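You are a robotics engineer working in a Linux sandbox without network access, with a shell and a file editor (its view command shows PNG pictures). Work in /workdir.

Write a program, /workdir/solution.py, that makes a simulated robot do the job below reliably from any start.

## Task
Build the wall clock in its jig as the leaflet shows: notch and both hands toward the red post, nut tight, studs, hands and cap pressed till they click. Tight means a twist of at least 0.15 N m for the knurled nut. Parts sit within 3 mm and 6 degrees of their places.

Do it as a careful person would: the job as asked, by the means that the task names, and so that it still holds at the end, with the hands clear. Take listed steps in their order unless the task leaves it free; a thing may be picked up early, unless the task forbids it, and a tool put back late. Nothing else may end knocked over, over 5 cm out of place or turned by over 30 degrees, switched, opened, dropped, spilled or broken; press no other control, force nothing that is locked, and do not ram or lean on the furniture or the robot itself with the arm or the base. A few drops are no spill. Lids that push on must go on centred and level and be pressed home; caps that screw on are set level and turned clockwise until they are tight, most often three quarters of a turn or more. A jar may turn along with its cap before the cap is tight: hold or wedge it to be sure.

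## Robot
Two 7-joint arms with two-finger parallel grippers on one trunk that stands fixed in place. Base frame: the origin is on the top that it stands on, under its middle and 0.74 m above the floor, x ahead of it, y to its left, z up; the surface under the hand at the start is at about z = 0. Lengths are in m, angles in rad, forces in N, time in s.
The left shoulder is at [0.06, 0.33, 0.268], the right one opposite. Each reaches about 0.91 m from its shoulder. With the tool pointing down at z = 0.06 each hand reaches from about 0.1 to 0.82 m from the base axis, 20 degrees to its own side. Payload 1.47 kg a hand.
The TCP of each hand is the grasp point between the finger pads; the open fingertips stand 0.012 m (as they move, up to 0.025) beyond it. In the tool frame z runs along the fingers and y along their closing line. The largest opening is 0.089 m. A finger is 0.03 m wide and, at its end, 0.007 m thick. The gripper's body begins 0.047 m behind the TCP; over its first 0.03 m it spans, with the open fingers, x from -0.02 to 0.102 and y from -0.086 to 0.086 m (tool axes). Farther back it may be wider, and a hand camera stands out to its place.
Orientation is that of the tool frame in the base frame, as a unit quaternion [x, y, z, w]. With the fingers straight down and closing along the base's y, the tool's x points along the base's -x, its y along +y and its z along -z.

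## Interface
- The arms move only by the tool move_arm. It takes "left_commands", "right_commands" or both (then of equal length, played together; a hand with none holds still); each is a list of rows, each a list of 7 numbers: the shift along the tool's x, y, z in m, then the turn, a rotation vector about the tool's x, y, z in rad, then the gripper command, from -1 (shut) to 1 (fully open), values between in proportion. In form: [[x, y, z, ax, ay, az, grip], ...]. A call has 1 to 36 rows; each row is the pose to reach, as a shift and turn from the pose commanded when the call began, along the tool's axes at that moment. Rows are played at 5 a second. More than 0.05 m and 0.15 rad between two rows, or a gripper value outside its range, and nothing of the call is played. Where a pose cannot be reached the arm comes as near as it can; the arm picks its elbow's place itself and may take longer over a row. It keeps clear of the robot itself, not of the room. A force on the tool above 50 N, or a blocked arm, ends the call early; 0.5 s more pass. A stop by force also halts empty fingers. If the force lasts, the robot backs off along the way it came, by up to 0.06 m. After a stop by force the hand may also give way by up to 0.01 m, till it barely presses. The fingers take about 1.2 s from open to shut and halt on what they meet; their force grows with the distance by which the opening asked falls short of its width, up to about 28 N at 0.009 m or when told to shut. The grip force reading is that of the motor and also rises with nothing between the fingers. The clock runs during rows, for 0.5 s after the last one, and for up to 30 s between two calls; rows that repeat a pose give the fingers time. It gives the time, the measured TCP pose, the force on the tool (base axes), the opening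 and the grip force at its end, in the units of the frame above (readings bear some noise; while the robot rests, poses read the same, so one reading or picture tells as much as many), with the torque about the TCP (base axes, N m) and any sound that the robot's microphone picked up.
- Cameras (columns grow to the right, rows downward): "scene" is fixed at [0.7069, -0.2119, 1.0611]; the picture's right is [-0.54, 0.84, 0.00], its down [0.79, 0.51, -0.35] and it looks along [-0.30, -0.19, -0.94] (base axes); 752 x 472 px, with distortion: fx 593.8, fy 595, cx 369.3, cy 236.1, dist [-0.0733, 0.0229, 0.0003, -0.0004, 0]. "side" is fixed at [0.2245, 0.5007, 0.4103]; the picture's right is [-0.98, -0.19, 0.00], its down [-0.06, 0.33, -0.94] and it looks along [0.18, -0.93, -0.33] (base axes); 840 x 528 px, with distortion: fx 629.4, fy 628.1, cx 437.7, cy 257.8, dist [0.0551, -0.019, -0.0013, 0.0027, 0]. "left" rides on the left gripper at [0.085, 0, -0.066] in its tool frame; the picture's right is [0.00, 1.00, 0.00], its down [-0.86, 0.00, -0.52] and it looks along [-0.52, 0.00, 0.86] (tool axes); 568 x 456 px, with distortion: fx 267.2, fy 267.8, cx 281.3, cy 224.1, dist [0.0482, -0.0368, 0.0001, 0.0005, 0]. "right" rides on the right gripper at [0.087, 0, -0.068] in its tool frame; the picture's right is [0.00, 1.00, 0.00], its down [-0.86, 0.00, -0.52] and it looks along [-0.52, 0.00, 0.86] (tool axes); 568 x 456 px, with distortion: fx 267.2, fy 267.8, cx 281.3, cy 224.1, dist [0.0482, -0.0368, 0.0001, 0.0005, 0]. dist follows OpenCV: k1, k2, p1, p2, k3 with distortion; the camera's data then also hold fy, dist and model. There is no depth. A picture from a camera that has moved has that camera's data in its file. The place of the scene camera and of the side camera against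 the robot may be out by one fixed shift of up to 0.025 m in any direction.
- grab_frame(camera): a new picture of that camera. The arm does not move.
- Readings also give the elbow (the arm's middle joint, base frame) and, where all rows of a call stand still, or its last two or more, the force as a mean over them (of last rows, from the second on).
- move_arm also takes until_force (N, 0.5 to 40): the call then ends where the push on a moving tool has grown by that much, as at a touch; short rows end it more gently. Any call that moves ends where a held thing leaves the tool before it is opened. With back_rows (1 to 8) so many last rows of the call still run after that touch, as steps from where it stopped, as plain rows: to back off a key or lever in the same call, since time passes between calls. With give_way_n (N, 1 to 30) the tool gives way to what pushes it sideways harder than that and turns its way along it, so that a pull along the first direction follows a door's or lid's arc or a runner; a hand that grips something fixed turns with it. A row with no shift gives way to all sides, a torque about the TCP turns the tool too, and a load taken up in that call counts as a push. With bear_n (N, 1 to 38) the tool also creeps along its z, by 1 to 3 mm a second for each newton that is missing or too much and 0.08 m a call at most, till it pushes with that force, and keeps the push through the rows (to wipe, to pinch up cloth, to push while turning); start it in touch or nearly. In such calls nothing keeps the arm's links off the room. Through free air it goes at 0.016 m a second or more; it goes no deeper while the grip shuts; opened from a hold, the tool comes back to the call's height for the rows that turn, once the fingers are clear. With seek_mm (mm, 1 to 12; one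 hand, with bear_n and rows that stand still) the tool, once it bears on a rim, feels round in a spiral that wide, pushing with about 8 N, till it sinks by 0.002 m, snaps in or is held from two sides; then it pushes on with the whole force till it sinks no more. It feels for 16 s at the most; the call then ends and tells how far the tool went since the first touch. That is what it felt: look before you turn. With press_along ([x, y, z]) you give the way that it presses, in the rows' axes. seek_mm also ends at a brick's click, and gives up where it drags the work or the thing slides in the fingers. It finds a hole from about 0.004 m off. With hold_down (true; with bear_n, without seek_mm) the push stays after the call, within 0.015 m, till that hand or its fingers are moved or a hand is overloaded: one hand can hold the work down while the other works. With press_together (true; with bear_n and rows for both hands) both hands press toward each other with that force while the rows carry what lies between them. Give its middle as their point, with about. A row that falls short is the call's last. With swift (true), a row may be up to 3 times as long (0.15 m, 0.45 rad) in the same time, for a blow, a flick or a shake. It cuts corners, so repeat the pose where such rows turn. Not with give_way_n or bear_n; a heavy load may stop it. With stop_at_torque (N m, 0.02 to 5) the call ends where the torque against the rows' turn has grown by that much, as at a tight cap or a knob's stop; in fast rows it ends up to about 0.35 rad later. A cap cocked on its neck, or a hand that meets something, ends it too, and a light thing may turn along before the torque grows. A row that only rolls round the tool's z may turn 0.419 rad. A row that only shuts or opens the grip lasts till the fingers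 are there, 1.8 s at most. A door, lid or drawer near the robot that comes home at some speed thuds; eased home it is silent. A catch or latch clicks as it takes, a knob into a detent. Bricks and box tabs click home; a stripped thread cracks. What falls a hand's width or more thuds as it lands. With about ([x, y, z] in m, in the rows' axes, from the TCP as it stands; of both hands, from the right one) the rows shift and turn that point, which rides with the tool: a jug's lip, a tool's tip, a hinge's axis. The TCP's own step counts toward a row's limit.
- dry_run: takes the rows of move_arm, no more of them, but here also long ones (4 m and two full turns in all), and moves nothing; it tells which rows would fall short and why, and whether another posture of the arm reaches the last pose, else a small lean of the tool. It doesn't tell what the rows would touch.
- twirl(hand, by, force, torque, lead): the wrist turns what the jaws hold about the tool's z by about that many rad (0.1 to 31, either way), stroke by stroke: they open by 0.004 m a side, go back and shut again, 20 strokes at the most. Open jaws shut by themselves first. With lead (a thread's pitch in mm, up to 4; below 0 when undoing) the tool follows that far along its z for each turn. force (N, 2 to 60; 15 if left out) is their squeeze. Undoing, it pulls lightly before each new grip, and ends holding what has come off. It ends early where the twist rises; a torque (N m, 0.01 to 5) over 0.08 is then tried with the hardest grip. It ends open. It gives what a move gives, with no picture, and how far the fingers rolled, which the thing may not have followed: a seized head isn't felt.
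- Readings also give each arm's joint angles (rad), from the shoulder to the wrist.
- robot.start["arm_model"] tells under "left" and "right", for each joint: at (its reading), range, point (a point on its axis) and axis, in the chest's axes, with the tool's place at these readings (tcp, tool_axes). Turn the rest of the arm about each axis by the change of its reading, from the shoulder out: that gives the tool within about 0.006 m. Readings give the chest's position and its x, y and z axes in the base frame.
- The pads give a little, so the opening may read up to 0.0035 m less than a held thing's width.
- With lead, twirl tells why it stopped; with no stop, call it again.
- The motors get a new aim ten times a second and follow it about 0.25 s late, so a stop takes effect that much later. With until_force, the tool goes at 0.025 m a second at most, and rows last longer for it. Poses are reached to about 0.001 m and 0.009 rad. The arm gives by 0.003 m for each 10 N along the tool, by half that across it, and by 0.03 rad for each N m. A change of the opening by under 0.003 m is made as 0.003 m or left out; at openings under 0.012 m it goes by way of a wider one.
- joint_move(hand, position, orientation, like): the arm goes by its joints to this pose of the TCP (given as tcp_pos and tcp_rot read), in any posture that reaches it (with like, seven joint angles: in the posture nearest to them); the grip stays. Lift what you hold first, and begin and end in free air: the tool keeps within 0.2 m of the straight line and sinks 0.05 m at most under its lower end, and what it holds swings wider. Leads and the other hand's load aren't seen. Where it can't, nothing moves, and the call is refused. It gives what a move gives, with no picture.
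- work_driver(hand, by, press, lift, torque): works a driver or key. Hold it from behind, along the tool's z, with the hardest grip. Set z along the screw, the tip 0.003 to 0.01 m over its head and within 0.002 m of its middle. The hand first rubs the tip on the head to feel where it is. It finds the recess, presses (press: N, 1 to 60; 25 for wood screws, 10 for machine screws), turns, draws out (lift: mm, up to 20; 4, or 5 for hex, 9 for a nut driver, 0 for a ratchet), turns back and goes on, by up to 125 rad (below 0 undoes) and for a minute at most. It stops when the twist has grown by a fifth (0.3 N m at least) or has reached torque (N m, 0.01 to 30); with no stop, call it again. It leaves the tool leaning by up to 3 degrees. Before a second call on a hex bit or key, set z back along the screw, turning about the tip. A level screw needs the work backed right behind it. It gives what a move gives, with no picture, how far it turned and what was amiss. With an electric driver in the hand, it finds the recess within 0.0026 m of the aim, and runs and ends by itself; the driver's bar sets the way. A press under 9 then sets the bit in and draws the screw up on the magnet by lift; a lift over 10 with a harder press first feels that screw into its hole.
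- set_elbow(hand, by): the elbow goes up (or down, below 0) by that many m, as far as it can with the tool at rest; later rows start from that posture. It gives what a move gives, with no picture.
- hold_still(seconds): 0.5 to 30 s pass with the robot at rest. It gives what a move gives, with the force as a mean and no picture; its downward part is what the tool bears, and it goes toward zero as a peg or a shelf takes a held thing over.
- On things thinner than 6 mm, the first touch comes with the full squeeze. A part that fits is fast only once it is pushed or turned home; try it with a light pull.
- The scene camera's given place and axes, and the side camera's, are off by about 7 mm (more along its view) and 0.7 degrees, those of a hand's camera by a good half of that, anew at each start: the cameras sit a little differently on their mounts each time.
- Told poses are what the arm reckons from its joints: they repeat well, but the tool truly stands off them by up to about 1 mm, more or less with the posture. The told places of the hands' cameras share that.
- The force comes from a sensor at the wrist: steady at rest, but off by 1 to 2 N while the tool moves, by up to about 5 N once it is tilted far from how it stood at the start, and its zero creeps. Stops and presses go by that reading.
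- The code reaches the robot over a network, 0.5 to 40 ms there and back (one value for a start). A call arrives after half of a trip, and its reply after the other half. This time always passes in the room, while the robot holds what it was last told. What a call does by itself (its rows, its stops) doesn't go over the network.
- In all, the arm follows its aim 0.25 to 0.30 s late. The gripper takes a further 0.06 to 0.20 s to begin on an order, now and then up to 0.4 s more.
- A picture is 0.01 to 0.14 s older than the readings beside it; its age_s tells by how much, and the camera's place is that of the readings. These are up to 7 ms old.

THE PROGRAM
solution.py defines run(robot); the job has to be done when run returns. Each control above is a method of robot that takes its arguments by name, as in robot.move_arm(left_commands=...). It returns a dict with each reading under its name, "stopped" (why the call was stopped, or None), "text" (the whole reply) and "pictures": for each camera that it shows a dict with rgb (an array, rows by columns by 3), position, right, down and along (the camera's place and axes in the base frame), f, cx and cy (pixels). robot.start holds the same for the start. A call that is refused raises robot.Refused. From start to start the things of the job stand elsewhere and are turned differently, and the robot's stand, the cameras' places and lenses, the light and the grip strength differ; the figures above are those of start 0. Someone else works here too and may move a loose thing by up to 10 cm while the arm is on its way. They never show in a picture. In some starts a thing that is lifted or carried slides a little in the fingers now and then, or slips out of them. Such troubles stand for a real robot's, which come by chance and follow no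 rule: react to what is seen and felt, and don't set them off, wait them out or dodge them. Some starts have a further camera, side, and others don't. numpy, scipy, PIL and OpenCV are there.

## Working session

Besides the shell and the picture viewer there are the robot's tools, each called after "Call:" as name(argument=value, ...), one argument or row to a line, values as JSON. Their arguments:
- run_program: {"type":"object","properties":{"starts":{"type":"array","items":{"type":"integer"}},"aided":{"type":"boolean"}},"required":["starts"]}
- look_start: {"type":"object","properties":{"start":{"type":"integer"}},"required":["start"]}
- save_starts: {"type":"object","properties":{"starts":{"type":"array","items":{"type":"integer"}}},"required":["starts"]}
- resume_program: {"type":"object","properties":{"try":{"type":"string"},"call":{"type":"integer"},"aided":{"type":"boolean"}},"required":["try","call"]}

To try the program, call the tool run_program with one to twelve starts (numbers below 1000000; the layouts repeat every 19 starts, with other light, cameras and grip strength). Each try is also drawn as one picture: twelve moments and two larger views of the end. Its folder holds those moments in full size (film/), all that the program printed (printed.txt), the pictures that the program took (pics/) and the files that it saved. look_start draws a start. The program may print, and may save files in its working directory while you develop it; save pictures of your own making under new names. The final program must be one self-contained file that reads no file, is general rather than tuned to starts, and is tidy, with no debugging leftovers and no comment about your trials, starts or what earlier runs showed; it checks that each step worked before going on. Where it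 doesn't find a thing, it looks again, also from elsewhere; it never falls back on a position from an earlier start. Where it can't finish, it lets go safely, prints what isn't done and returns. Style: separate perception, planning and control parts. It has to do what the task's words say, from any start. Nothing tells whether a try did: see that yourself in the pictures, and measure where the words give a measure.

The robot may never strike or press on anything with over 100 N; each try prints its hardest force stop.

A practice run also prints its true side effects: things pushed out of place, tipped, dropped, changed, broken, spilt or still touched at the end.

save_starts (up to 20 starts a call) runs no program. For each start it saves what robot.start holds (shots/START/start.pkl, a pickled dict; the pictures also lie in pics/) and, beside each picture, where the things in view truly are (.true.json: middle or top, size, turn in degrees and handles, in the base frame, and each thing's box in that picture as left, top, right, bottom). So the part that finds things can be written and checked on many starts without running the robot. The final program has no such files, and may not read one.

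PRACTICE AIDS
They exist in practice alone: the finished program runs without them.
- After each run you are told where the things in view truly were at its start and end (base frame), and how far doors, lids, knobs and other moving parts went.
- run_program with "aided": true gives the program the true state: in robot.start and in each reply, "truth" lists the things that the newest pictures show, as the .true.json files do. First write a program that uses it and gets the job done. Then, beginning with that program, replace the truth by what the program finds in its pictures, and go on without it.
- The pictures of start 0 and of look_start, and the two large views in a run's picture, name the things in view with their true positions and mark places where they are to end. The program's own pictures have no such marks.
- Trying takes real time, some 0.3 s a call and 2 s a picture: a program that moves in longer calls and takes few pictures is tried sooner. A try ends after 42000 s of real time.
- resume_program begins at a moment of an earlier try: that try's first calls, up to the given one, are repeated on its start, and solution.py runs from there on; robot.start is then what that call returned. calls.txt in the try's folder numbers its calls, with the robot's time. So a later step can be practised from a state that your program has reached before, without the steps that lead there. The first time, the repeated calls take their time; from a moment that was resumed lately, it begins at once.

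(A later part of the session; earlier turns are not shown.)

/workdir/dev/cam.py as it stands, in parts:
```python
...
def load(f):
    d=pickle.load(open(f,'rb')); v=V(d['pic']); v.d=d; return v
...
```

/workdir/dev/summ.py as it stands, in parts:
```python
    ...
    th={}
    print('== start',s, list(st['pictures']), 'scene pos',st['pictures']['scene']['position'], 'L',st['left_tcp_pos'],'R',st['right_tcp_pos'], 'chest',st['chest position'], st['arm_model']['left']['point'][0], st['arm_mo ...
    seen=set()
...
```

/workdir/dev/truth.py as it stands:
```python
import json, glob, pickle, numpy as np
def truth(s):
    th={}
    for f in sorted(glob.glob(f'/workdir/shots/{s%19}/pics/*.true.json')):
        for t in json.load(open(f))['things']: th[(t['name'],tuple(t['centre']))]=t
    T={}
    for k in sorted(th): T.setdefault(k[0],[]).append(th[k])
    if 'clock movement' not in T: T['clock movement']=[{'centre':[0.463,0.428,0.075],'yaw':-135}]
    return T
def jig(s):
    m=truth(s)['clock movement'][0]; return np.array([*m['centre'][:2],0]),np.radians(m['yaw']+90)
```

View /workdir/view/m.png

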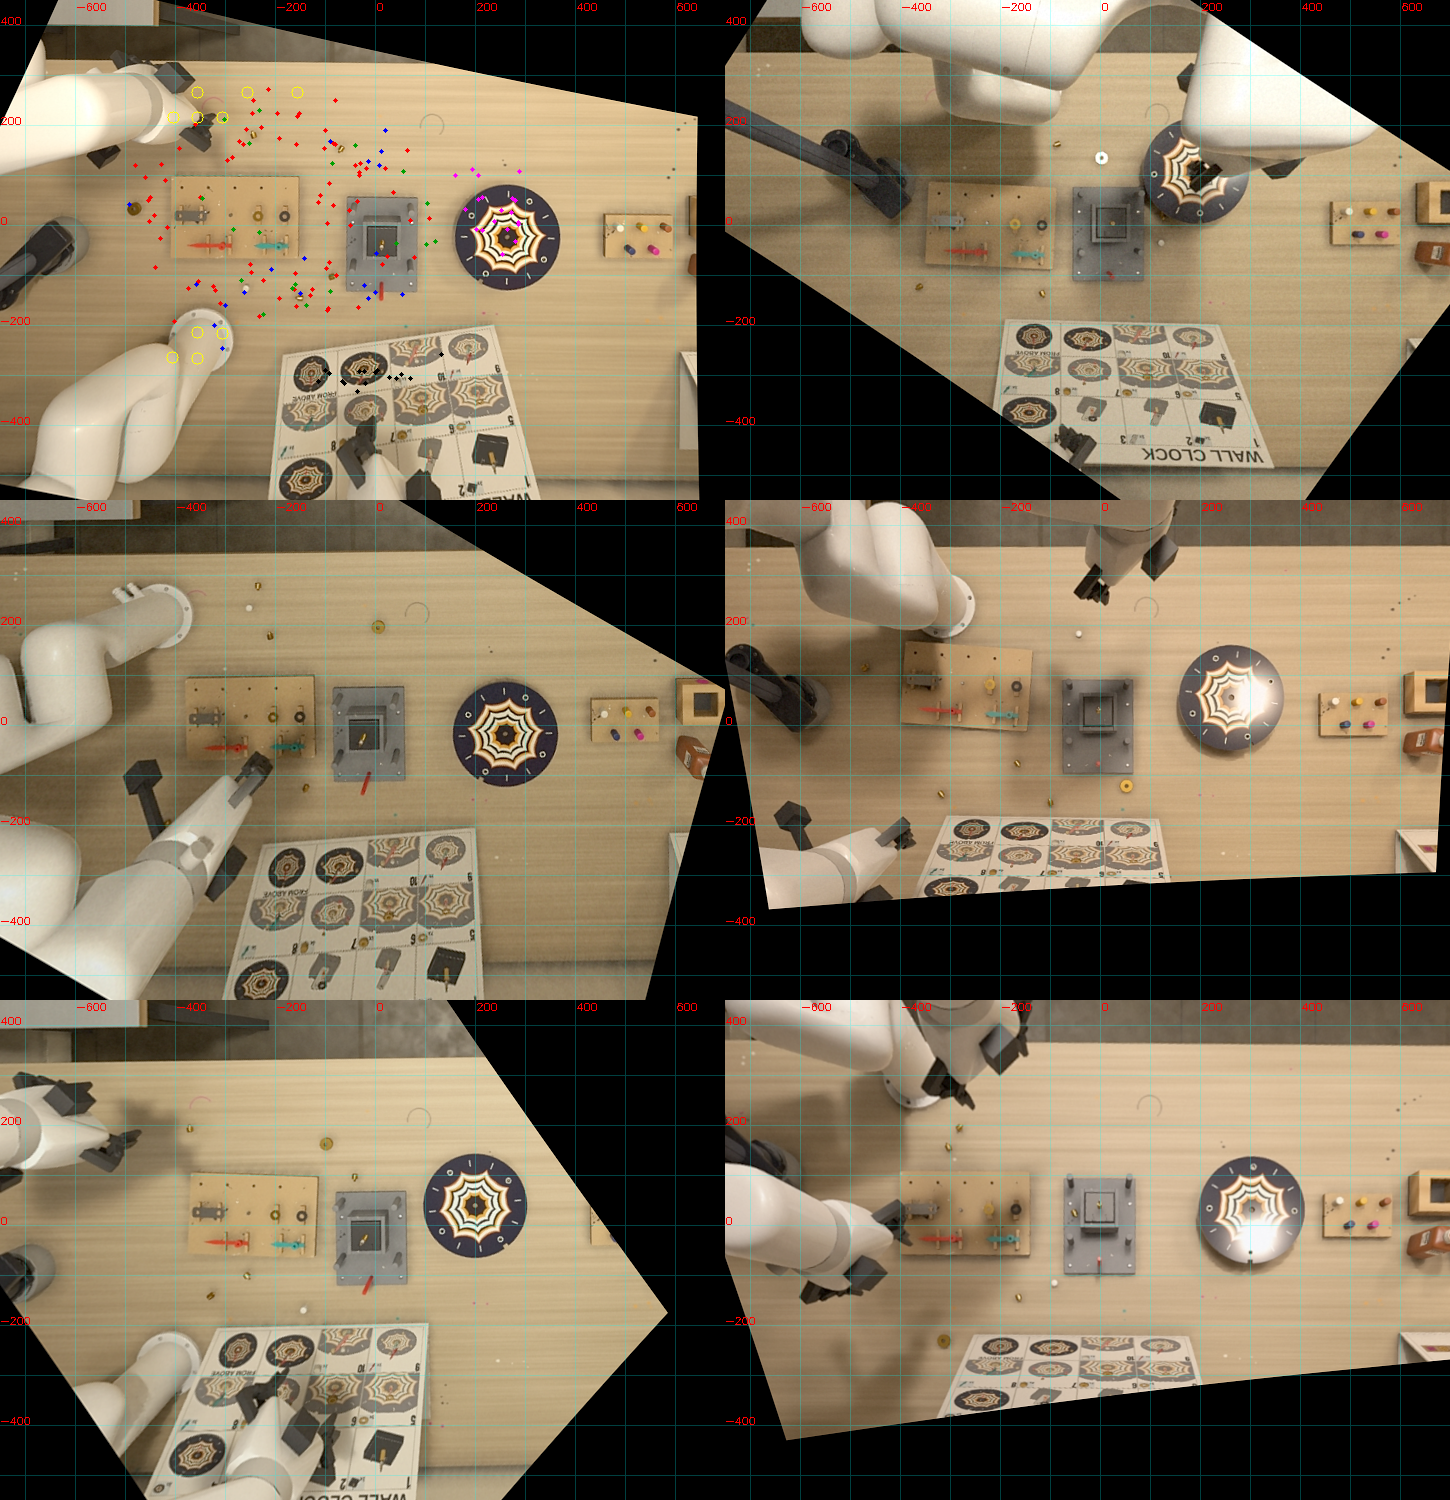

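```bash
cd /workdir; mkdir -p src
cat > src/00_head.py <<'E'
"""Builds the wall clock in its jig with the arm that stands nearer to it.

The file has five parts: geometry and the kit's dimensions, perception, planning, control and the job itself.
Lengths are in metres, angles in radians, forces in newtons. A pose is a 4 x 4 matrix in the base frame.
"""
import itertools
from dataclasses import dataclass, field

import cv2
import numpy as np
from scipy import ndimage
from scipy.optimize import least_squares
from scipy.spatial.transform import Rotation
import pickle, time, traceback  #DBG
np.set_printoptions(precision=4, suppress=True, linewidth=250)  #DBG
_LOG = {'file': None, 'n': 0, 't0': time.time(), 't': 0, 'calls': 0}  #DBG
def log(*a):  #DBG
    if _LOG['file'] is None: _LOG['file'] = open('log.txt', 'w', buffering=1)  #DBG
    print('[%d %.0f %.0f]' % (_LOG['calls'], _LOG['t'], time.time() - _LOG['t0']), *a, file=_LOG['file'])  #DBG
def mm(v): return np.round(np.asarray(v, float) * 1e3, 2)  #DBG

# ======================================================================================================================
# Geometry
# ======================================================================================================================

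X, Y, Z = np.eye(3)


class Trouble(Exception):
    """A step could not be done."""


def unit(vector):
    vector = np.asarray(vector, float)
    return vector / np.linalg.norm(vector, axis=-1, keepdims=True)


def wrap(angle):
    return (angle + np.pi) % (2 * np.pi) - np.pi


def make_pose(position=(0, 0, 0), turn=None):
    """The pose with this position and this turn, given as a matrix or as a rotation vector."""
    pose = np.eye(4)
    pose[:3, 3] = position
    if turn is not None:
        turn = np.asarray(turn, float)
        pose[:3, :3] = turn if turn.ndim == 2 else cv2.Rodrigues(turn)[0]
    return pose


def flat_pose(x, y, yaw=0.0, z=0.0):
    return make_pose((x, y, z), yaw * Z)


def inverse(pose):
    return make_pose(-pose[:3, :3].T @ pose[:3, 3], pose[:3, :3].T)


def place(pose, points):
    """Points given in the frame of a pose, expressed in the frame that the pose is given in."""
    return np.asarray(points, float) @ pose[:3, :3].T + pose[:3, 3]


def shifted(pose, shift):
    return make_pose(shift) @ pose


def turned(pose, point, turn):
    """The pose turned by a rotation vector about a point."""
    point = np.asarray(point, float)
    return make_pose(point, turn) @ make_pose(-point) @ pose


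def turn_of(pose):
    return Rotation.from_matrix(pose[..., :3, :3]).as_rotvec()


def yaw_of(pose):
    return np.arctan2(pose[1, 0], pose[0, 0])


def heading(yaw):
    return np.array([np.cos(yaw), np.sin(yaw), 0.0])


def hand_down(position, yaw, lean=0.0):
    """A tool pose with the fingers down and the camera on the side `yaw`; with `lean` the wrist goes that way too."""
    return flat_pose(*position[:2], yaw, position[2]) @ make_pose(turn=lean * Y) @ make_pose(turn=np.pi * X)


@dataclass
class Box:
    pose: np.ndarray
    half: np.ndarray

    @classmethod
    def spanning(cls, frame, low, high):
        low, high = np.array(low, float), np.array(high, float)
        return cls(frame @ make_pose((low + high) / 2), (high - low) / 2)

    def distance(self, points):
        over = np.abs((points - self.pose[:3, 3]) @ self.pose[:3, :3]) - self.half
        return np.linalg.norm(np.maximum(over, 0), axis=-1) + np.minimum(over.max(-1), 0)


@dataclass
class Column:
    """An upright cylinder."""
    centre: np.ndarray
    radius: float
    low: float
    high: float

    def distance(self, points):
        side = np.hypot(points[..., 0] - self.centre[0], points[..., 1] - self.centre[1]) - self.radius
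        ends = np.maximum(self.low - points[..., 2], points[..., 2] - self.high)
        return np.hypot(np.maximum(side, 0), np.maximum(ends, 0)) + np.minimum(np.maximum(side, ends), 0)


@dataclass
class Balls:
    """Spheres, as rows of centre and radius."""
    rows: np.ndarray

    def distance(self, points):
        return np.min([np.linalg.norm(points - row[:3], axis=-1) - row[3] for row in self.rows], axis=0)


def distance_to(solids, points):
    nearest = np.full(np.shape(points)[:-1], np.inf)
    for solid in solids:
        nearest = np.minimum(nearest, solid.distance(points))
    return nearest


E
cat > src/10_models.py <<'E'
# ----------------------------------------------------------------------------------------------------------------------
# Dimensions. The jig's frame lies on the table under the shaft, with x toward the red post.
# ----------------------------------------------------------------------------------------------------------------------

PLATE_LOW, PLATE_HIGH = (-0.07, -0.07, 0.0), (0.115, 0.07, 0.01)
POSTS = [(x, y) for x in (-0.055, 0.055) for y in (-0.055, 0.055)]
POST_RADIUS, POST_TOP = 0.006, 0.065
RED_POST, RED_POST_RADIUS, RED_POST_TOP = (0.0985, 0.0), 0.003, 0.08
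HOUSING_HALF, HOUSING_TOP = 0.0345, 0.055
MOVEMENT_HALF, MOVEMENT_TOP = 0.028, 0.061
SHAFT_TIP = 0.105

BOARD_HALF, BOARD_TOP, RIDGE_TOP = (0.08, 0.125), 0.014, 0.022

FACE_RADIUS, FACE_THICKNESS = 0.1, 0.006
STAND_RADIUS, STAND_TOP = 0.045, 0.04

FULL_OPENING = 0.089
FINGER_HALF_WIDTH = 0.015


def fingertip(opening):
    """How far the fingertips stand beyond the TCP."""
    return float(np.interp(opening, [0, 0.008, 0.025, 0.04, 0.06, 0.089], [0.0244, 0.025, 0.0252, 0.0241, 0.021, 0.0124]))


def gripper_balls(opening):
    """Spheres that fill the gripper, in the tool frame; those of the fingers come first."""
    tip, half = fingertip(opening), opening / 2
    rows = []
    for side, (back, radius) in itertools.product((-1, 1), ((0.003, 0.0035), (0.009, 0.0035), (0.018, 0.006),
                                                           (0.027, 0.006), (0.036, 0.006), (0.045, 0.008))):
        rows += [(x, side * (half + radius), tip - back, radius)
                 for x in np.linspace(-1, 1, 6 if radius < 0.005 else 4) * (FINGER_HALF_WIDTH - 0.85 * radius)]
    joint, knuckle = np.array([half + 0.01, tip - 0.055]), np.array([0.043 + 0.362 * opening, -0.043 - 0.36 * opening])
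    for side, x, share in itertools.product((-1, 1), (-0.006, 0.006), np.linspace(0, 1, 4)):
        y, z = joint + share * (knuckle - joint)
        rows.append((x, side * y, z, 0.01))
    rows += [(x, y, -0.063, 0.013) for x in (-0.01, 0.01) for y in (-0.036, -0.012, 0.012, 0.036)]
    rows += [(0, y, z, 0.028) for y in (-0.021, 0.021) for z in (-0.085, -0.11, -0.135)]
    rows += [(-0.043, y, z, 0.012) for y in (-0.007, 0.007) for z in (-0.093, -0.117)]
    rows += [(0.087, 0, -0.087, 0.023), (0.058, 0, -0.112, 0.012)]
    rows += [(0, 0, z, 0.04) for z in (-0.17, -0.21, -0.25)]
    return np.array(rows)


def jig_solids(jig):
    return [Box.spanning(jig, PLATE_LOW, PLATE_HIGH),
            Box.spanning(jig, (-HOUSING_HALF, -HOUSING_HALF, 0), (HOUSING_HALF, HOUSING_HALF, HOUSING_TOP)),
            Box.spanning(jig, (-MOVEMENT_HALF, -MOVEMENT_HALF, 0), (MOVEMENT_HALF, MOVEMENT_HALF, MOVEMENT_TOP)),
            Column(jig[:2, 3], 0.004, 0, SHAFT_TIP),
            Column(place(jig, (*RED_POST, 0)), RED_POST_RADIUS, 0, RED_POST_TOP),
            *[Column(place(jig, (*post, 0)), POST_RADIUS, 0, POST_TOP) for post in POSTS]]


E
cat > src/30_planning.py <<'E'
# ======================================================================================================================
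# Planning
# ======================================================================================================================

class Kinematics:
    """Forward and inverse kinematics of one arm, for many postures at a time."""

    def __init__(self, start, side):
        model = start["arm_model"][side]
        chest = make_pose(start["chest position"], np.array(start["chest axes"], float).T)
        self.reference = np.array(model["at"], float)
        self.limits = np.array(model["range"], float)
        self.points = place(chest, model["point"])
        self.axes = unit(np.array(model["axis"], float) @ chest[:3, :3].T)
        self.shoulder = self.points[0]
        self.tool = chest @ make_pose(model["tcp"], Rotation.from_matrix(np.array(model["tool_axes"]).T).as_matrix())
        self.cross = np.cross(self.axes[:, None], -np.eye(3))
        elbow, wrist = self.points[3], self.points[5]
        forearm = self.axes[4] * ((elbow - wrist) @ self.axes[4])
        self.link_balls = [(2, self.shoulder + share * (self.points[2] - self.shoulder), 0.075) for share in (0.4, 0.7)]
        self.link_balls += [(3, elbow, 0.105), (3, wrist + 0.85 * forearm, 0.075)]
        self.link_balls += [(4, wrist + share * forearm, 0.06) for share in (0.6, 0.4, 0.2)]
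        self.link_balls += [(5, wrist + share * self.axes[5], 0.048) for share in (-0.04, 0.0, 0.04)]

    def links(self, postures):
        """How each link has moved away from the reference posture: (n, 7, 4, 4)."""
        angles = (np.atleast_2d(postures) - self.reference)[..., None, None]
        steps = np.tile(np.eye(4), (len(angles), 7, 1, 1))
        steps[..., :3, :3] += np.sin(angles) * self.cross + (1 - np.cos(angles)) * (self.cross @ self.cross)
        steps[..., :3, 3] = self.points - np.einsum("njab,jb->nja", steps[..., :3, :3], self.points)
        for joint in range(1, 7):
            steps[:, joint] = steps[:, joint - 1] @ steps[:, joint]
        return steps

    def forward(self, postures):
        return self.links(postures)[:, 6] @ self.tool

    def balls(self, postures, tool_balls):
        """Centres (n, m, 3) and radii (m) of the spheres that fill the arm's links and then the tool."""
        links = self.links(postures)
        tools = links[:, 6] @ self.tool
        on_links = np.stack([links[:, j, :3, :3] @ point + links[:, j, :3, 3] for j, point, _ in self.link_balls], 1)
        on_tool = np.einsum("nab,mb->nma", tools[:, :3, :3], tool_balls[:, :3]) + tools[:, None, :3, 3]
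        return np.concatenate([on_links, on_tool], 1), np.r_[[r for _, _, r in self.link_balls], tool_balls[:, 3]]

    def solve(self, targets, seeds, steps=45, settle=0.12):
        """Postures for the target poses, from one seed each, and whether they reach them."""
        postures = np.array(seeds, float)
        low, high = self.limits.T
        for step in range(steps):
            links = self.links(postures)
            tools = links[:, 6] @ self.tool
            error = np.c_[targets[:, :3, 3] - tools[:, :3, 3],
                          0.25 * turn_of(targets[:, :3, :3] @ tools[:, :3, :3].transpose(0, 2, 1))]
            axes = np.einsum("njab,jb->nja", links[..., :3, :3], self.axes)
            points = np.einsum("njab,jb->nja", links[..., :3, :3], self.points) + links[..., :3, 3]
            jacobian = np.concatenate([np.cross(axes, tools[:, None, :3, 3] - points), 0.25 * axes], 2).transpose(0, 2, 1)
            wish = np.maximum(low + 0.45 - postures, 0) - np.maximum(postures - high + 0.45, 0)
            wish[:, 2] -= settle * (postures[:, 2] - seeds[:, 2])
            wish *= step < steps - 8
            rest = error - np.einsum("nij,nj->ni", jacobian, wish)
            weights = np.linalg.solve(jacobian @ jacobian.transpose(0, 2, 1) + 2e-4 * np.eye(6), rest[..., None])
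            change = wish + (jacobian.transpose(0, 2, 1) @ weights)[..., 0]
            change /= np.maximum(1, np.abs(change).max(1, keepdims=True) / 0.4)
            postures = np.clip(postures + change, low + 0.08, high - 0.08)
        return postures, np.linalg.norm(error, axis=1) < 5e-4

    def seeds(self, target):
        """Elbow-up postures that face the target, with the wrist set in various ways."""
        upright = target[2, 2] < -0.8
        wrist = place(target, (0, 0, -0.25)) - self.shoulder
        facing = np.arctan2(wrist[1], wrist[0]) * np.sign(self.axes[0, 2])
        wrists = [(0.0, 1.2)] if upright else [(0.0, 1.2), (0.0, -0.6), (1.5, 1.2), (-1.5, 1.2)]
        return np.array([(facing, 0.1, swivel, 2.0, roll, pitch, spin)
                         for swivel in (0.0, -0.7, 0.7) for roll, pitch in wrists for spin in (-2.0, 0.0, 2.0)])


class Planner:
    """Finds postures and joint paths that keep the arm, the gripper and its load clear of the room."""

    LINK_MARGIN = 0.012

    def __init__(self, kinematics):
        self.kinematics = kinematics
        self.own_base = [Column(kinematics.shoulder, 0.068, 0, 0.17), Balls(np.array([[*kinematics.shoulder, 0.105]]))]

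    def clearance(self, postures, tool_balls, solids):
        """The least gap between the arm and the solids in each posture; the links count as a little thicker."""
        centres, radii = self.kinematics.balls(postures, tool_balls)
        gaps = distance_to(solids, centres)
        gaps[:, 5:] = np.minimum(gaps[:, 5:], distance_to(self.own_base, centres[:, 5:]))
        gaps[:, :len(self.kinematics.link_balls)] -= self.LINK_MARGIN
        return (gaps - radii).min(1)

    def strain(self, postures):
        """How awkward postures are: elbow swung out, joints near their limits, arm stretched."""
        low, high = self.kinematics.limits.T
        room = np.minimum(postures - low, high - postures)
        return (0.6 * postures[:, 2] ** 2 + 12 * (np.maximum(0.45 - room, 0) ** 2).sum(1)
                + 6 * np.maximum(0.75 - postures[:, 3], 0) ** 2)

    def postures(self, chains, tool_balls, solids, near, margin=0.0):
        """For each chain of poses that the arm is to pass in one sweep: (cost, postures), or (inf, None)."""
        chains = np.array(chains)
        seeds = [self.kinematics.seeds(chain[0]) for chain in chains]
        owner = np.repeat(np.arange(len(chains)), [len(group) for group in seeds])
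        postures, cost, found = np.concatenate(seeds), np.zeros(len(owner)), []
        for stage in range(chains.shape[1]):
            before = postures
            postures, good = self.kinematics.solve(chains[owner, stage], before, steps=20 if stage else 45)
            if stage:
                good &= np.abs(postures - before).max(1) < 1.0
            if good.any():
                good[good] = self.clearance(postures[good], tool_balls, solids) > margin
            found = [earlier[good] for earlier in found + [postures]]
            owner, postures = owner[good], postures[good]
            cost = np.maximum(cost[good], self.strain(postures))
            if not len(owner):
                return [(np.inf, None)] * len(chains)
        cost += 0.03 * np.abs(found[0] - near).sum(1)
        best = [(np.inf, None)] * len(chains)
        for index in np.argsort(-cost):
            best[owner[index]] = (cost[index], [stage[index] for stage in found])
        return best

    def path(self, start, goal, tool_balls, solids, margin=0.012):
        """Postures between which straight joint moves lead from start to goal, or None."""
        at_start, at_goal = self.clearance(np.array([start, goal]), tool_balls, solids) - 0.001

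        def free(first, last):
            line = np.linspace(first, last, int(np.abs(last - first).max() / 0.035) + 2)
            needed = np.minimum(margin, np.minimum(at_start + 0.02 * np.abs(line - start).max(1),
                                                   at_goal + 0.02 * np.abs(line - goal).max(1)))
            return bool(np.all(self.clearance(line, tool_balls, solids) > needed))

        if free(start, goal):
            return [start, goal]
        for rise in (0.04, 0.1, 0.18, 0.28):
            ends = np.array([start, goal])
            above, reached = self.kinematics.solve(make_pose(rise * Z) @ self.kinematics.forward(ends), ends)
            route = [start, *above[reached], goal]
            if all(free(*leg) for leg in zip(route, route[1:])):
                return self.shorten(route, free)
        return self.explore(start, goal, free)

    def explore(self, start, goal, free):
        """Grows a random tree from either end until the two meet."""
        random = np.random.default_rng(0)
        low, high = self.kinematics.limits.T
        low = np.maximum(low + 0.1, np.minimum(start, goal) - 0.9)
        high = np.minimum(high - 0.1, np.maximum(start, goal) + 0.9)
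        trees = [[[start]], [[goal]]]
        for attempt in range(700):
            mine, other = trees[attempt % 2], trees[1 - attempt % 2]
            aim = random.uniform(low, high)
            branch = min(mine, key=lambda route: np.linalg.norm(route[-1] - aim))
            node = branch[-1] + (aim - branch[-1]) * min(1, random.uniform(0.2, 1.0) / np.linalg.norm(aim - branch[-1]))
            if not free(branch[-1], node):
                continue
            mine.append(branch + [node])
            partner = min(other, key=lambda route: np.linalg.norm(route[-1] - node))
            if free(node, partner[-1]):
                route = mine[-1] + partner[::-1]
                return self.shorten(route[::-1] if attempt % 2 else route, free)
        return None

    @staticmethod
    def shorten(route, free):
        short, index = [route[0]], 0
        while index < len(route) - 1:
            index = next(ahead for ahead in range(len(route) - 1, index, -1)
                         if ahead == index + 1 or free(route[index], route[ahead]))
            short.append(route[index])
        return short


E
cat > src/40_control.py <<'E'
# ======================================================================================================================
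# Control
# ======================================================================================================================

class Arm:
    """Moves one arm and keeps its latest readings."""

    def __init__(self, robot, side):
        self.robot, self.side = robot, side
        self.reply = robot.start
        self.kinematics = Kinematics(robot.start, side)
        self.planner = Planner(self.kinematics)
        self.aim = self.pose
        self.grip = self.grip_for(self.opening)

    @property
    def pose(self):
        return make_pose(self.reading("tcp_pos"), Rotation.from_quat(self.reading("tcp_rot")).as_matrix())

    @property
    def posture(self):
        return self.reading("joint angles")

    @property
    def opening(self):
        return float(self.reading("gripper_width"))

    @property
    def force(self):
        return self.reading("wrist_force")

    def reading(self, name):
        return np.array(self.reply[f"{self.side}_{name}"], float)

    @staticmethod
    def grip_for(opening):
        return float(np.clip(2 * opening / FULL_OPENING - 1, -1, 1))

    def call(self, control, aim, **arguments):
        """Runs a control and keeps track of the commanded pose, from which the next rows count."""
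        _LOG['calls'] += 1  #DBG
        self.reply = getattr(self.robot, control)(**arguments)
        _LOG['t'] = self.reply['t']  #DBG
        miss = np.eye(4) if aim is None else inverse(aim) @ self.pose
        off_course = np.linalg.norm(miss[:3, 3]) > 0.0016 or np.linalg.norm(turn_of(miss)) > 0.02
        self.aim = self.pose if aim is None or off_course else aim
        log('   ', control, {k: v for k, v in arguments.items() if 'commands' not in k and k not in ('position', 'orientation', 'like', 'hand')} or '', 'p', mm(self.pose[:3, 3]), 'OFF %s %.3f' % (mm(miss[:3, 3]), np.linalg.norm(turn_of(miss))) if off_course else '', 'F', self.force, 'w', mm(self.opening), ' | '.join(l for l in self.reply['text'].split('\n') if not l.startswith(('t:', 'left_', 'right_', 'chest')) and 'joints allow' not in l))  #DBG
        return self.reply

    def play(self, poses, **options):
        """Passes the poses, one a row."""
        back = inverse(self.aim)
        rows = [[*map(float, (back @ pose)[:3, 3]), *map(float, turn_of(back @ pose)), self.grip] for pose in poses]
        return self.call("move_arm", poses[-1], **{f"{self.side}_commands": rows}, **options)

    def line(self, target, stride=0.03, swing=0.12, about=(0, 0, 0)):
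        """Poses that lead from the commanded pose to the target while the tool's point `about` goes straight."""
        start, end = self.aim @ make_pose(about), target @ make_pose(about)
        step = inverse(start) @ end
        shift, turn = step[:3, 3], turn_of(step)
        count = int(np.ceil(max(np.linalg.norm(shift) / stride, np.linalg.norm(turn) / swing, 1)))
        count = max(min(count, 34), int(np.linalg.norm(shift) / 0.04) + 1, int(np.linalg.norm(turn) / 0.13) + 1)
        return [start @ make_pose(shift * share, turn * share) @ make_pose(-np.array(about))
                for share in np.arange(1, count + 1) / count]

    def move(self, target, stride=0.03, swing=0.12, about=(0, 0, 0), rest=0, **options):
        """Goes straight to the target pose and tells whether it got there."""
        poses = self.line(target, stride, swing, about)
        reply = self.play(poses + poses[-1:] * rest, **options)
        return not reply["stopped"] and np.linalg.norm(self.pose[:3, 3] - target[:3, 3]) < 0.003

    def shift(self, shift, **options):
        return self.move(shifted(self.aim, shift), **options)

    def settle(self, target, away, tolerance=0.00025, about=(0, 0, 0)):
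        """Comes up to the target from `away` again and again until the tool's point `about` lands squarely on it."""
        axis, wanted = unit(away), place(target, about)
        aim = target
        for attempt in range(8):
            self.play(self.line(shifted(aim, away)) + [aim, aim])
            miss = place(self.pose, about) - wanted
            across = miss - axis * (miss @ axis)
            if np.linalg.norm(across) < tolerance * (1 + attempt / 6):
                break
            aim = shifted(aim, -across * (0.8 if np.linalg.norm(across) > 0.0006 else 0.35))
        return miss

    def touch(self, shift, force=3.0, stride=0.001):
        """Feels along the shift and tells whether it met something."""
        target = shifted(self.aim, shift)
        start = self.aim
        touched = bool(self.play(self.line(target, stride), until_force=force)["stopped"])
        if touched:
            way = unit(shift)
            self.aim = shifted(start, way * ((self.pose[:3, 3] - start[:3, 3]) @ way))
        return touched

    def set_opening(self, opening):
        self.grip = self.grip_for(opening)
        self.play([self.aim])

    def wait(self, seconds=0.6):
        self.call("hold_still", self.aim, seconds=seconds)

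    def follow(self, route, target):
        """Passes the postures of a route by joint moves and ends at the target pose."""
        stops = []
        for first, last in zip(route, route[1:]):
            ends = self.kinematics.forward(np.linspace(first, last, 5))[:, :3, 3]
            length = np.linalg.norm(np.diff(ends, axis=0), axis=1).sum()
            sag = min(ends[0, 2], ends[-1, 2]) - ends[:, 2].min()
            count = int(max(length / 0.4, np.abs(last - first)[:6].max() / 1.3, min(sag / 0.02, 2))) + 1
            stops += list(np.linspace(first, last, count + 1)[1:])
        poses = [*self.kinematics.forward(np.array(stops))[:-1], target]
        for posture, pose in zip(stops, poses):
            try:
                self.call("joint_move", pose, hand=self.side, position=[*map(float, pose[:3, 3])],
                          orientation=[*map(float, Rotation.from_matrix(pose[:3, :3]).as_quat())],
                          like=[*map(float, posture)])
            except self.robot.Refused as refusal:
                log('refused', refusal, posture)  #DBG
                return False
            if np.abs(self.posture - posture).max() > 0.25: log('POSTURE differs', self.posture, posture)  #DBG
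            if self.reply["stopped"]:
                return False
        return True

    def picture(self, camera=None):
        camera = camera or self.side
        _LOG['calls'] += 1  #DBG
        return self.robot.grab_frame(camera=camera)["pictures"][camera]


E
cat > dev/build.py <<'E'
import sys, glob, re
args=sys.argv[1:]
final='final' in args
extra=[a for a in args if a.endswith('.py')]
text=''.join(open(f).read() for f in sorted(glob.glob('/workdir/src/*.py')))
for e in extra: text+='\n'+open(e).read()
if final:
    text=''.join(l for l in text.splitlines(True) if '#DBG' not in l).rstrip()+'\n'
open('/workdir/solution.py' if 'lib' not in args else '/workdir/dev/sol.py','w').write(text)
if not extra and not final: open('/workdir/dev/sol.py','w').write(text)
compile(text,'solution','exec')
E
python3 dev/build.py lib; cat > /tmp/a.py <<'E'
import sys; sys.path.insert(0,'/workdir/dev')
from sol import *; import truth as tr
for s in (0,2,3):
    st=pickle.load(open(f'/workdir/shots/{s}/start.pkl','rb'))
    for side in ('left','right'):
        k=Kinematics(st,side); print(side,k.forward(np.array(st[side+'_joint angles']))[0,:3,3],st[side+'_tcp_pos'],st[side+'_joint angles'])
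st=pickle.load(open(f'/workdir/shots/0/start.pkl','rb')); k=Kinematics(st,'right'); P=Planner(k)
for q,p in (([0.168, -0.328, -0.41, 2.215, -0.518, 1.435, -1.026],[ 0.3711,-0.522,0.2784]),([-1.955, 0.82, 2.681, 3.121, -0.653, 0.791, -1.827],[0.2181,-0.1697,0.0842]),([-0.3, -0.093, 0.059, 2.351, 0.012, 0.885, 1.689],[.463,-.428,.16])):
    print(mm(k.forward(np.array(q))[0,:3,3]-p))
t=time.time()
ch=[[hand_down((0.463,-0.428,0.15),y),hand_down((0.463,-0.428,0.08),y)] for y in np.radians(np.arange(0,360,30))]
for r in P.postures(ch,gripper_balls(0.02),[],np.array(st['right_joint angles'])): print(round(r[0],2),r[1] and r[1][-1])
print(time.time()-t)
ch=[[hand_down((0.463,-0.428,0.07),y,np.pi/2)] for y in np.radians(np.arange(0,360,30))]
for r in P.postures(ch,gripper_balls(0.02),[],np.array(st['right_joint angles'])): print(round(r[0],2),r[1] and r[1][-1])
print(time.time()-t,len(gripper_balls(0.02)))
E
python3 /tmp/a.py
```

```text
left [ 0.462  -0.0289  0.3061] [0.4624, -0.0287, 0.3065] [0.569, 0.213, 0.182, 1.557, -0.037, 1.377, -2.381]
right [ 0.3654 -0.553   0.3942] [0.366, -0.5528, 0.3943] [-0.878, -0.321, 0.197, 1.883, 0.061, 1.573, 2.447]
left [0.3643 0.4112 0.3277] [0.3644, 0.411, 0.3276] [-0.895, -0.641, 0.454, 2.255, 0.267, 1.482, 2.595]
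right [ 0.4886 -0.0522  0.3394] [0.4884, -0.0522, 0.3396] [0.251, 0.119, 0.351, 1.587, -0.042, 1.443, -2.538]
left [0.4242 0.4797 0.2848] [0.424, 0.4805, 0.2856] [-0.923, -0.321, 0.466, 2.166, 0.15, 1.269, 2.618]
right [0.3887 0.0444 0.3473] [0.3888, 0.0441, 0.3477] [0.75, 0.072, 0.105, 1.614, -0.007, 1.457, -2.286]
[-0.07  0.37  0.17]
[-0.3  -0.22  0.  ]
[-0.22 -0.01  0.51]
0.15 [-0.2393  0.0719  0.0009  2.4352 -0.0001  0.6345 -0.2383]
0.17 [-0.2396  0.0719  0.0011  2.4352 -0.0001  0.6345 -0.7619]
0.18 [-0.2396  0.0719  0.0011  2.4352 -0.0001  0.6345 -1.2855]
0.2 [-0.2395  0.0719  0.001   2.4352 -0.0001  0.6345 -1.8091]
0.21 [-0.2394  0.0719  0.0009  2.4352 -0.0001  0.6345 -2.3327]
1.03 [-0.1928  0.072  -0.0454  2.4352  0.0055  0.6345 -2.8605]
1.18 [-0.293   0.072   0.0543  2.4352 -0.0066  0.6345  2.9081]
0.07 [-0.2375  0.0719 -0.0009  2.4352  0.0001  0.6345  2.3796]
0.09 [-0.2388  0.0719  0.0004  2.4352 -0.      0.6345  1.8561]
0.1 [-0.2394  0.0719  0.001   2.4352 -0.0001  0.6345  1.3325]
0.12 [-0.2396  0.0719  0.0012  2.4352 -0.0001  0.6345  0.8089]
0.14 [-0.2395  0.0719  0.0011  2.4352 -0.0001  0.6345  0.2853]
0.04904365539550781
inf None
0.24 [ 0.078   1.2608  0.0201  1.0336 -0.6222  2.3235 -0.4349]
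0.21 [ 0.2497  0.9697  0.008   1.6196 -0.875   1.9521 -0.4099]
0.2 [ 0.3237  0.7442  0.0497  2.1025 -1.2334  1.7039 -0.2667]
0.22 [ 0.3816  0.5816  0.0085  2.5112 -1.7058  1.5687 -0.0491]
0.4 [ 0.3036  0.5255 -0.1007  2.8199 -2.3967  1.6854  0.1735]
0.43 [-0.7354  0.525   0.0983  2.8413  2.484   1.718  -0.1745]
0.18 [-0.8704  0.5716  0.0078  2.5429  1.7541  1.5616  0.026 ]
0.15 [-0.8773  0.7256  0.0236  2.1447  1.2425  1.645   0.2618]
0.15 [-0.7701  0.9471  0.0295  1.6685  0.8826  1.9053  0.4149]
0.18 [-0.6011  1.2297  0.0319  1.0977  0.614   2.27    0.4594]
inf None
0.16434311866760254 95
```

```bash
cd /workdir; cat > dev/aid.py <<'E'
CAM_NOM = make_pose((0.086, 0, -0.067), Rotation.from_matrix(np.array([[0,1,0],[-0.856,0,-0.517],[-0.517,0,0.856]]).T).as_matrix())
def vpose(target, dist, az, el, off=np.radians(12)):
    lean = np.pi/2 - el - (np.radians(31.1) - off)
    T = hand_down((0,0,0), az, lean)
    cam = np.asarray(target) + dist*(heading(az)*np.cos(el) + Z*np.sin(el))
    return shifted(T, cam - place(T, CAM_NOM[:3,3]))
class Aid:
    def __init__(s, robot):
        s.robot=robot; s.T={}
        for t in robot.start['truth']: s.T.setdefault(t['name'],[]).append(t)
        m=s.T['clock movement'][0]; s.jig=flat_pose(*m['centre'][:2],np.radians(m['yaw']+90))
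        s.side='left' if m['centre'][1]>0 else 'right'
        s.arm=Arm(robot,s.side); s.far=Arm(robot,'right' if s.side=='left' else 'left')
        s.solids=[Box.spanning(np.eye(4),(-2,-2,-1),(2,2,0)),Box.spanning(s.jig,(0.45,-2,0),(1,2,2)),Box.spanning(s.jig,(-.1,0.42,0),(1,2,.06)),Box.spanning(s.jig,(-.12,0.58,0),(1,2,.3)),
                  Column((0,0),0.05,0,1),Column((0,0),0.085,0.04,0.12)]+jig_solids(s.jig)
        if 'leaflet' in s.T:
            l=s.T['leaflet'][0]; L=flat_pose(*l['centre'][:2],np.radians(l['yaw']+90))
        else: L=s.jig@flat_pose(0.29,0)
        s.solids.append(Box.spanning(L@make_pose((-0.0965,0,0),0.55*Y),(0,-.215,0),(0.2,.215,0.315)))
        f=s.T['poured clock face'][0]; s.face=flat_pose(*f['centre'][:2],np.radians(f['yaw']+90),0.046); s.face_solid=Column(f['centre'],0.1,0,0.046); s.solids.append(s.face_solid)
        b=s.T['brass washer'][0]; s.board=flat_pose(*b['centre'][:2],np.radians(b['yaw']+90))@flat_pose(0.006,-0.05)
        s.solids.append(Box.spanning(s.board,(-.08,-.125,0),(.08,.125,.014)))
        s.n=0
    def park(s):
        far=s.far; near,_=s.arm.kinematics.balls(s.arm.posture,gripper_balls(0.089))
        c=[hand_down(far.kinematics.shoulder*[1,1,0]+r*heading(a)+0.42*Z,a+np.pi+d) for r in (0.2,0.25) for a in np.radians(np.arange(-120,121,20)) for d in (0.8,-0.8)]
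        res=far.planner.postures([[p] for p in c],gripper_balls(0.089),s.solids,far.posture,0.03)
        mid=place(s.jig,(0,-0.25,0.4))
        i=min(range(len(c)),key=lambda i:res[i][0]*0.1-np.linalg.norm(c[i][:3,3]-mid))
        route=far.planner.path(far.posture,res[i][1][0],gripper_balls(0.089),s.solids+[Balls(np.c_[near[0],_])],0.03)
        log('park',c[i][:3,3],route); far.follow(route,c[i])
        cs,r=far.kinematics.balls(far.posture,np.array([[0,0,z,0.1] for z in (-.05,-.15,-.25)])); s.solids.append(Balls(np.c_[cs[0],r])); s.solids.append(Column(far.kinematics.shoulder,0.1,0,0.35))
        s.arm.reply=far.reply
    def go(s,cands,opening=None,margin=0.004,extra=None,bias=None):
        a=s.arm; balls=gripper_balls(a.opening if opening is None else opening)
        if extra is not None: balls=np.r_[balls,extra]
        chains=[c if isinstance(c,list) else [c] for c in cands]
        res=a.planner.postures(chains,balls,s.solids,a.posture,margin)
        cost=np.array([r[0] for r in res])+(0 if bias is None else np.array(bias))
        for i in np.argsort(cost)[:3]:
            if not np.isfinite(cost[i]): break
            route=a.planner.path(a.posture,res[i][1][0],balls,s.solids)
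            if route is not None and a.follow(route,chains[i][0]): return i
        log('NO WAY'); return None
    def snap(s,name):
        a=s.arm; a.wait(0.5); _LOG['calls']+=1; r=s.robot.grab_frame(camera=s.side)
        pickle.dump({'pic':dict(r['pictures'][s.side]),'tool':a.pose,'w':a.opening,'truth':r.get('truth'),'q':a.posture},open('%02d_%s.pkl'%(s.n,name),'wb')); s.n+=1
E
cat > dev/e5.py <<'E'
def run(robot):
    try: go(robot)
    except Exception: log(traceback.format_exc()); print('EXC')
def go(robot):
    s=Aid(robot); a=s.arm; s.park(); J=yaw_of(s.jig); rad=np.radians
    for v in (-0.45,-0.3,-0.15,0.0,0.15,0.28):
        c=[vpose(place(s.jig,(u,v,0)),0.33,J+az,rad(86),rad(14)) for u in (-0.02,) for az in (np.pi/2,-np.pi/2)]
        if s.go(c,margin=0.02) is not None: s.snap('survey')
    for k in range(4):
        c=[vpose(place(s.jig,(0.01,0,0.05)),0.2,J+k*np.pi/2+d,rad(el)) for d in (0.3,0,0.6) for el in (65,75)]
        if s.go(c,margin=0.01,bias=np.arange(6)*0.3) is not None: s.snap('jig')
    for el in (85,65):
        c=[vpose(s.face[:3,3],0.2,az,rad(el)) for az in rad(np.arange(0,360,45))]
        if s.go(c,margin=0.01) is not None: s.snap('face')
    B=yaw_of(s.board)
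    for v in (0.06,-0.07):
      for k in (0,1):
        c=[vpose(place(s.board,(0.01,v,0.02)),0.15,B+k*np.pi/2+d,rad(75)) for d in (0,np.pi)]
        if s.go(c,margin=0.01) is not None: s.snap('board')
    for n in ('hour stud','knurled nut','white cap'):
        for t in s.T.get(n,[]):
            azs=rad(np.arange(0,360,30)); used=None
            for k in range(2):
                A=[z for z in azs if used is None or 1.0<abs(wrap(z-used))<2.2]
                opts=[(z,d) for z in A for d in (0.125,0.16)]
                i=s.go([vpose(t['centre'],d,z,rad(68)) for z,d in opts],margin=0.008,bias=[d*20 for z,d in opts])
                if i is None: break
                used=opts[i][0]; s.snap(n.split()[1])
    picks=[('hanger',place(s.board,(-0.006,-0.075,0.0205)),B+np.pi/2,0.02,True),('rubber',place(s.board,(-0.006,0.102,0.0205)),B,0.021,False),('brass',place(s.board,(-0.006,0.05,0.0205)),B,0.02,False),
           ('hour',place(s.board,(0.051,0.092,0.0235)),B+np.pi/2,0.014,False),('minute',place(s.board,(0.051,-0.019,0.0235)),B+np.pi/2,0.014,False)]
    for n,w in (('knurled nut',0.025),('white cap',0.013)):
        t=s.T[n][0]
        if t['tilt']==0: picks.append((n.split()[1],np.r_[t['centre'][:2],t['foot_top_z'][0]+0.002],None,w,False))
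    for name,p,yaw,w,_ in picks:
        a.set_opening(w+0.012); tip=fingertip(w)
        yaws=[yaw,yaw+np.pi] if yaw is not None else rad(np.arange(0,360,30))
        c=[[hand_down(p+Z*(tip+0.05),y),hand_down(p+Z*tip,y)] for y in yaws]
        i=s.go(c,margin=0.0005)
        if i is None: continue
        s.snap('pre_'+name); a.move(c[i][1],stride=0.01,rest=1); a.set_opening(0); s.snap('grip_'+name); a.shift(0.04*Z); s.snap('held_'+name)
        a.move(c[i][1],stride=0.01); a.set_opening(w+0.012); a.shift(0.04*Z)
E
python3 dev/build.py dev/aid.py dev/e5.py
```

```text
(no output)
```

Call:
run_program(
  starts=[0,13],
  aided=true,
)

```text
start 0: the program ran to its end; ended at 166 s after 137 calls; force stops 0; side effects: none; picture: runs/007_start0/film.png
truly, at the start (base frame, m): steel hanger middle [0.224, -0.141, 0.023], turned 45.0 degrees; rubber washer middle [0.354, -0.269, 0.024], turned 135.0 degrees; poured clock face middle [0.636, -0.592, 0.043], turned 104.0 degrees; brass washer middle [0.317, -0.233, 0.023], turned 135.0 degrees; knurled nut middle [0.146, -0.052, 0.005], turned 89.0 degrees; hour stud middle [0.417, -0.111, 0.006], turned -117.0 degrees; hour stud middle [0.334, -0.421, 0.006], turned 151.0 degrees; hour stud middle [0.52, -0.254, 0.006], turned 13.0 degrees; hour stud middle [0.257, -0.405, 0.006], turned -51.0 degrees; short hour hand middle [0.295, -0.291, 0.026], turned 45.0 degrees; long minute hand middle [0.21, -0.207, 0.026], turned 45.0 degrees; white cap middle [0.196, -0.318, 0.006], turned 131.0 degrees; leaflet middle [0.268, -0.665, 0.133], turned 144.0 degrees; clock movement middle [0.463, -0.428, 0.075], turned 135.0 degrees; parts board middle [0.279, -0.202, 0.011], turned 135.0 degrees
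truly, at the end (base frame, m): steel hanger middle [0.224, -0.14, 0.023], turned 45.0 degrees; rubber washer middle [0.354, -0.27, 0.024], turned 135.0 degrees; poured clock face middle [0.636, -0.592, 0.043], turned 104.0 degrees; brass washer middle [0.318, -0.233, 0.023], turned 135.0 degrees; knurled nut middle [0.066, -0.111, 0.005], turned 95.0 degrees; hour stud middle [0.417, -0.111, 0.006], turned -117.0 degrees; hour stud middle [0.334, -0.421, 0.006], turned 151.0 degrees; hour stud middle [0.52, -0.254, 0.006], turned 13.0 degrees; hour stud middle [0.257, -0.405, 0.006], turned -51.0 degrees; short hour hand middle [0.295, -0.291, 0.026], turned 45.0 degrees; long minute hand middle [0.21, -0.207, 0.026], turned 45.0 degrees; white cap middle [0.196, -0.318, 0.006], turned 131.0 degrees; parts board middle [0.28, -0.202, 0.011], turned 135.0 degrees

start 13: the program ran to its end; ended at 226 s after 193 calls; force stops 4, the hardest at 91 N; side effects: none; picture: runs/007_start13/film.png
truly, at the start (base frame, m): steel hanger middle [0.147, 0.015, 0.023], turned 129.0 degrees; rubber washer middle [0.289, 0.13, 0.024], turned -141.0 degrees; poured clock face middle [0.47, 0.443, 0.043], turned -129.0 degrees; brass washer middle [0.249, 0.097, 0.023], turned -141.0 degrees; knurled nut middle [0.4, 0.213, 0.015], turned 147.0 degrees; hour stud middle [0.297, 0.402, 0.006], turned 173.0 degrees; hour stud middle [0.261, 0.304, 0.006], turned 56.0 degrees; hour stud middle [0.375, 0.125, 0.008], turned -119.0 degrees; hour stud middle [0.106, -0.12, 0.006], turned -22.0 degrees; short hour hand middle [0.305, 0.069, 0.026], turned 129.0 degrees; long minute hand middle [0.211, -0.006, 0.026], turned 129.0 degrees; white cap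 middle [0.414, 0.256, 0.016], turned -124.0 degrees; leaflet middle [0.549, 0.028, 0.133], turned -132.0 degrees; drying stand middle [0.47, 0.443, 0.02], turned -129.0 degrees; clock movement middle [0.357, 0.251, 0.075], turned -135.0 degrees; parts board middle [0.215, 0.063, 0.011], turned -141.0 degrees
truly, at the end (base frame, m): steel hanger middle [0.147, 0.015, 0.023], turned 129.0 degrees; rubber washer middle [0.289, 0.13, 0.024], turned -141.0 degrees; poured clock face middle [0.47, 0.443, 0.043], turned -129.0 degrees; brass washer middle [0.249, 0.097, 0.023], turned -125.0 degrees; knurled nut middle [0.401, 0.212, 0.015], turned 147.0 degrees; hour stud middle [0.297, 0.402, 0.006], turned 173.0 degrees; hour stud middle [0.261, 0.304, 0.006], turned 56.0 degrees; hour stud middle [0.375, 0.125, 0.008], turned -119.0 degrees; hour stud middle [0.106, -0.12, 0.006], turned -22.0 degrees; short hour hand middle [0.305, 0.069, 0.026], turned 129.0 degrees; long minute hand middle [0.211, -0.006, 0.026], turned 129.0 degrees; white cap middle [0.414, 0.256, 0.016], turned -124.0 degrees; clock movement middle [0.357, 0.251, 0.075], turned -135.0 degrees; drying stand middle [0.47, 0.443, 0.02], turned -129.0 degrees; leaflet middle [0.549, 0.028, 0.133], turned -132.0 degrees; parts board middle [0.215, 0.063, 0.011], turned -141.0 degrees
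```

```bash
cd /workdir; for d in runs/00[67]*; do echo $d; ls $d/*.pkl | wc -l; grep -E "NO WAY|POSTURE|refused|OFF|Trace|Error|stopped" $d/log.txt | cut -c1-220 | head -20; tail -1 $d/log.txt | cut -c1-100; done
```

```text
runs/007_start0
34
[3 6 3] NO WAY
[47 67 44] NO WAY
[69 93 62] NO WAY
[76 104 69] NO WAY
[82 112 75]     move_arm  p [ 229.6 -144.1   47. ] OFF [-0.34  1.06 -1.36] 0.003 F [ 0.  -0.6  5.6] w 31.5 
[86 116 81]     move_arm  p [ 228.6 -145.3   85.4] OFF [-0.14 -1.56  1.6 ] 0.003 F [-0.1 -0.5  0. ] w 0.0 stopped in row 2 (right hand): the held thing left the tool; the commanded pose is now the measured one
[89 118 83]     move_arm  p [ 228.8 -145.5   48.2] OFF [-0.76 -0.49 -2.56] 0.005 F [-1.7 -3.8 10.1] w 0.0 
[91 121 85]     move_arm  p [ 229.1 -145.    86. ] OFF [0.15 0.57 2.2 ] 0.004 F [-0.1 -0.2  0. ] w 31.9 
[121 150 114] NO WAY
[122 150 114] NO WAY
[137 166 124] NO WAY
[137 166 124] NO WAY
runs/007_start13
45
[2 5 6] refused it found no way there; nothing moved [ 0.1717 -1.1351  0.0599  1.7311  0.6404  2.1066 -2.5468]
[2 5 6] NO WAY
[44 58 41] POSTURE differs [ 1.009 -0.028  0.197  2.494  0.038  0.744 -2.857] [ 1.2606 -0.0289 -0.0575  2.4952  0.0301  0.7437 -2.8519]
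[58 72 52] NO WAY
[59 75 53]     joint_move  p [411.4 147.8 101.1] OFF [-0.46  1.55  0.26] 0.003 F [-0.3  0.3 -0.3] w 88.7 
[72 90 64] NO WAY
[98 130 89]     move_arm  p [151.7  17.7  47.7] OFF [-0.52  0.39 -2.06] 0.005 F [-1.4  1.8  7.2] w 0.0 
[101 132 92]     move_arm  p [152.1  18.   85.9] OFF [0.5  0.01 1.8 ] 0.003 F [-0.2  0.1  0. ] w 0.0 stopped in row 2 (left hand): the held thing left the tool; the commanded pose is now the measured one
[104 135 94]     move_arm  p [151.9  18.3  47.7] OFF [ 0.01  0.05 -2.06] 0.005 F [-0.1  3.   6.7] w 0.0 
[106 137 96]     move_arm  p [151.5  19.   85.9] OFF [ 0.12 -0.8   1.8 ] 0.002 F [0.  0.2 0.3] w 31.9 
[184 219 164]     move_arm  p [417.4 242.2  61. ] OFF [  3.4   13.8  -23.94] 0.010 F [-0.5  0.3  2.5] w 38.1 stops so far: 1, the hardest at 91 N | stopped in row 6 (left hand): the force on the tool passed its limit at 
[188 222 166]     move_arm  p [417.4 243.   64.8] OFF [-0.08 -1.09 36.19] 0.004 F [ 0.1 -0.6  0.7] w 35.7 stops so far: 2, the hardest at 91 N | stopped in row 2 (left hand): the force on the tool passed its limit at 50 
[191 224 168]     move_arm  p [417.2 242.3  61. ] OFF [  3.2   13.7  -23.94] 0.012 F [-0.1 -0.3  0.7] w 37.5 stops so far: 3, the hardest at 91 N | stopped in row 4 (left hand): the force on the tool passed its limit at 
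[193 226 169]     move_arm  p [416.7 243.6  67.7] OFF [-0.51 -1.49 33.29] 0.006 F [-0.6  0.4  1.4] w 33.2 stops so far: 4, the hardest at 91 N | stopped in row 2 (left hand): the force on the tool passed its limit at 50 
[193 226 169]     move_arm  p [416.7 243.6  67.7] OFF [-0.51 -1.49 33.29] 0.006 F [-0.6  0.4  1.4] w
```

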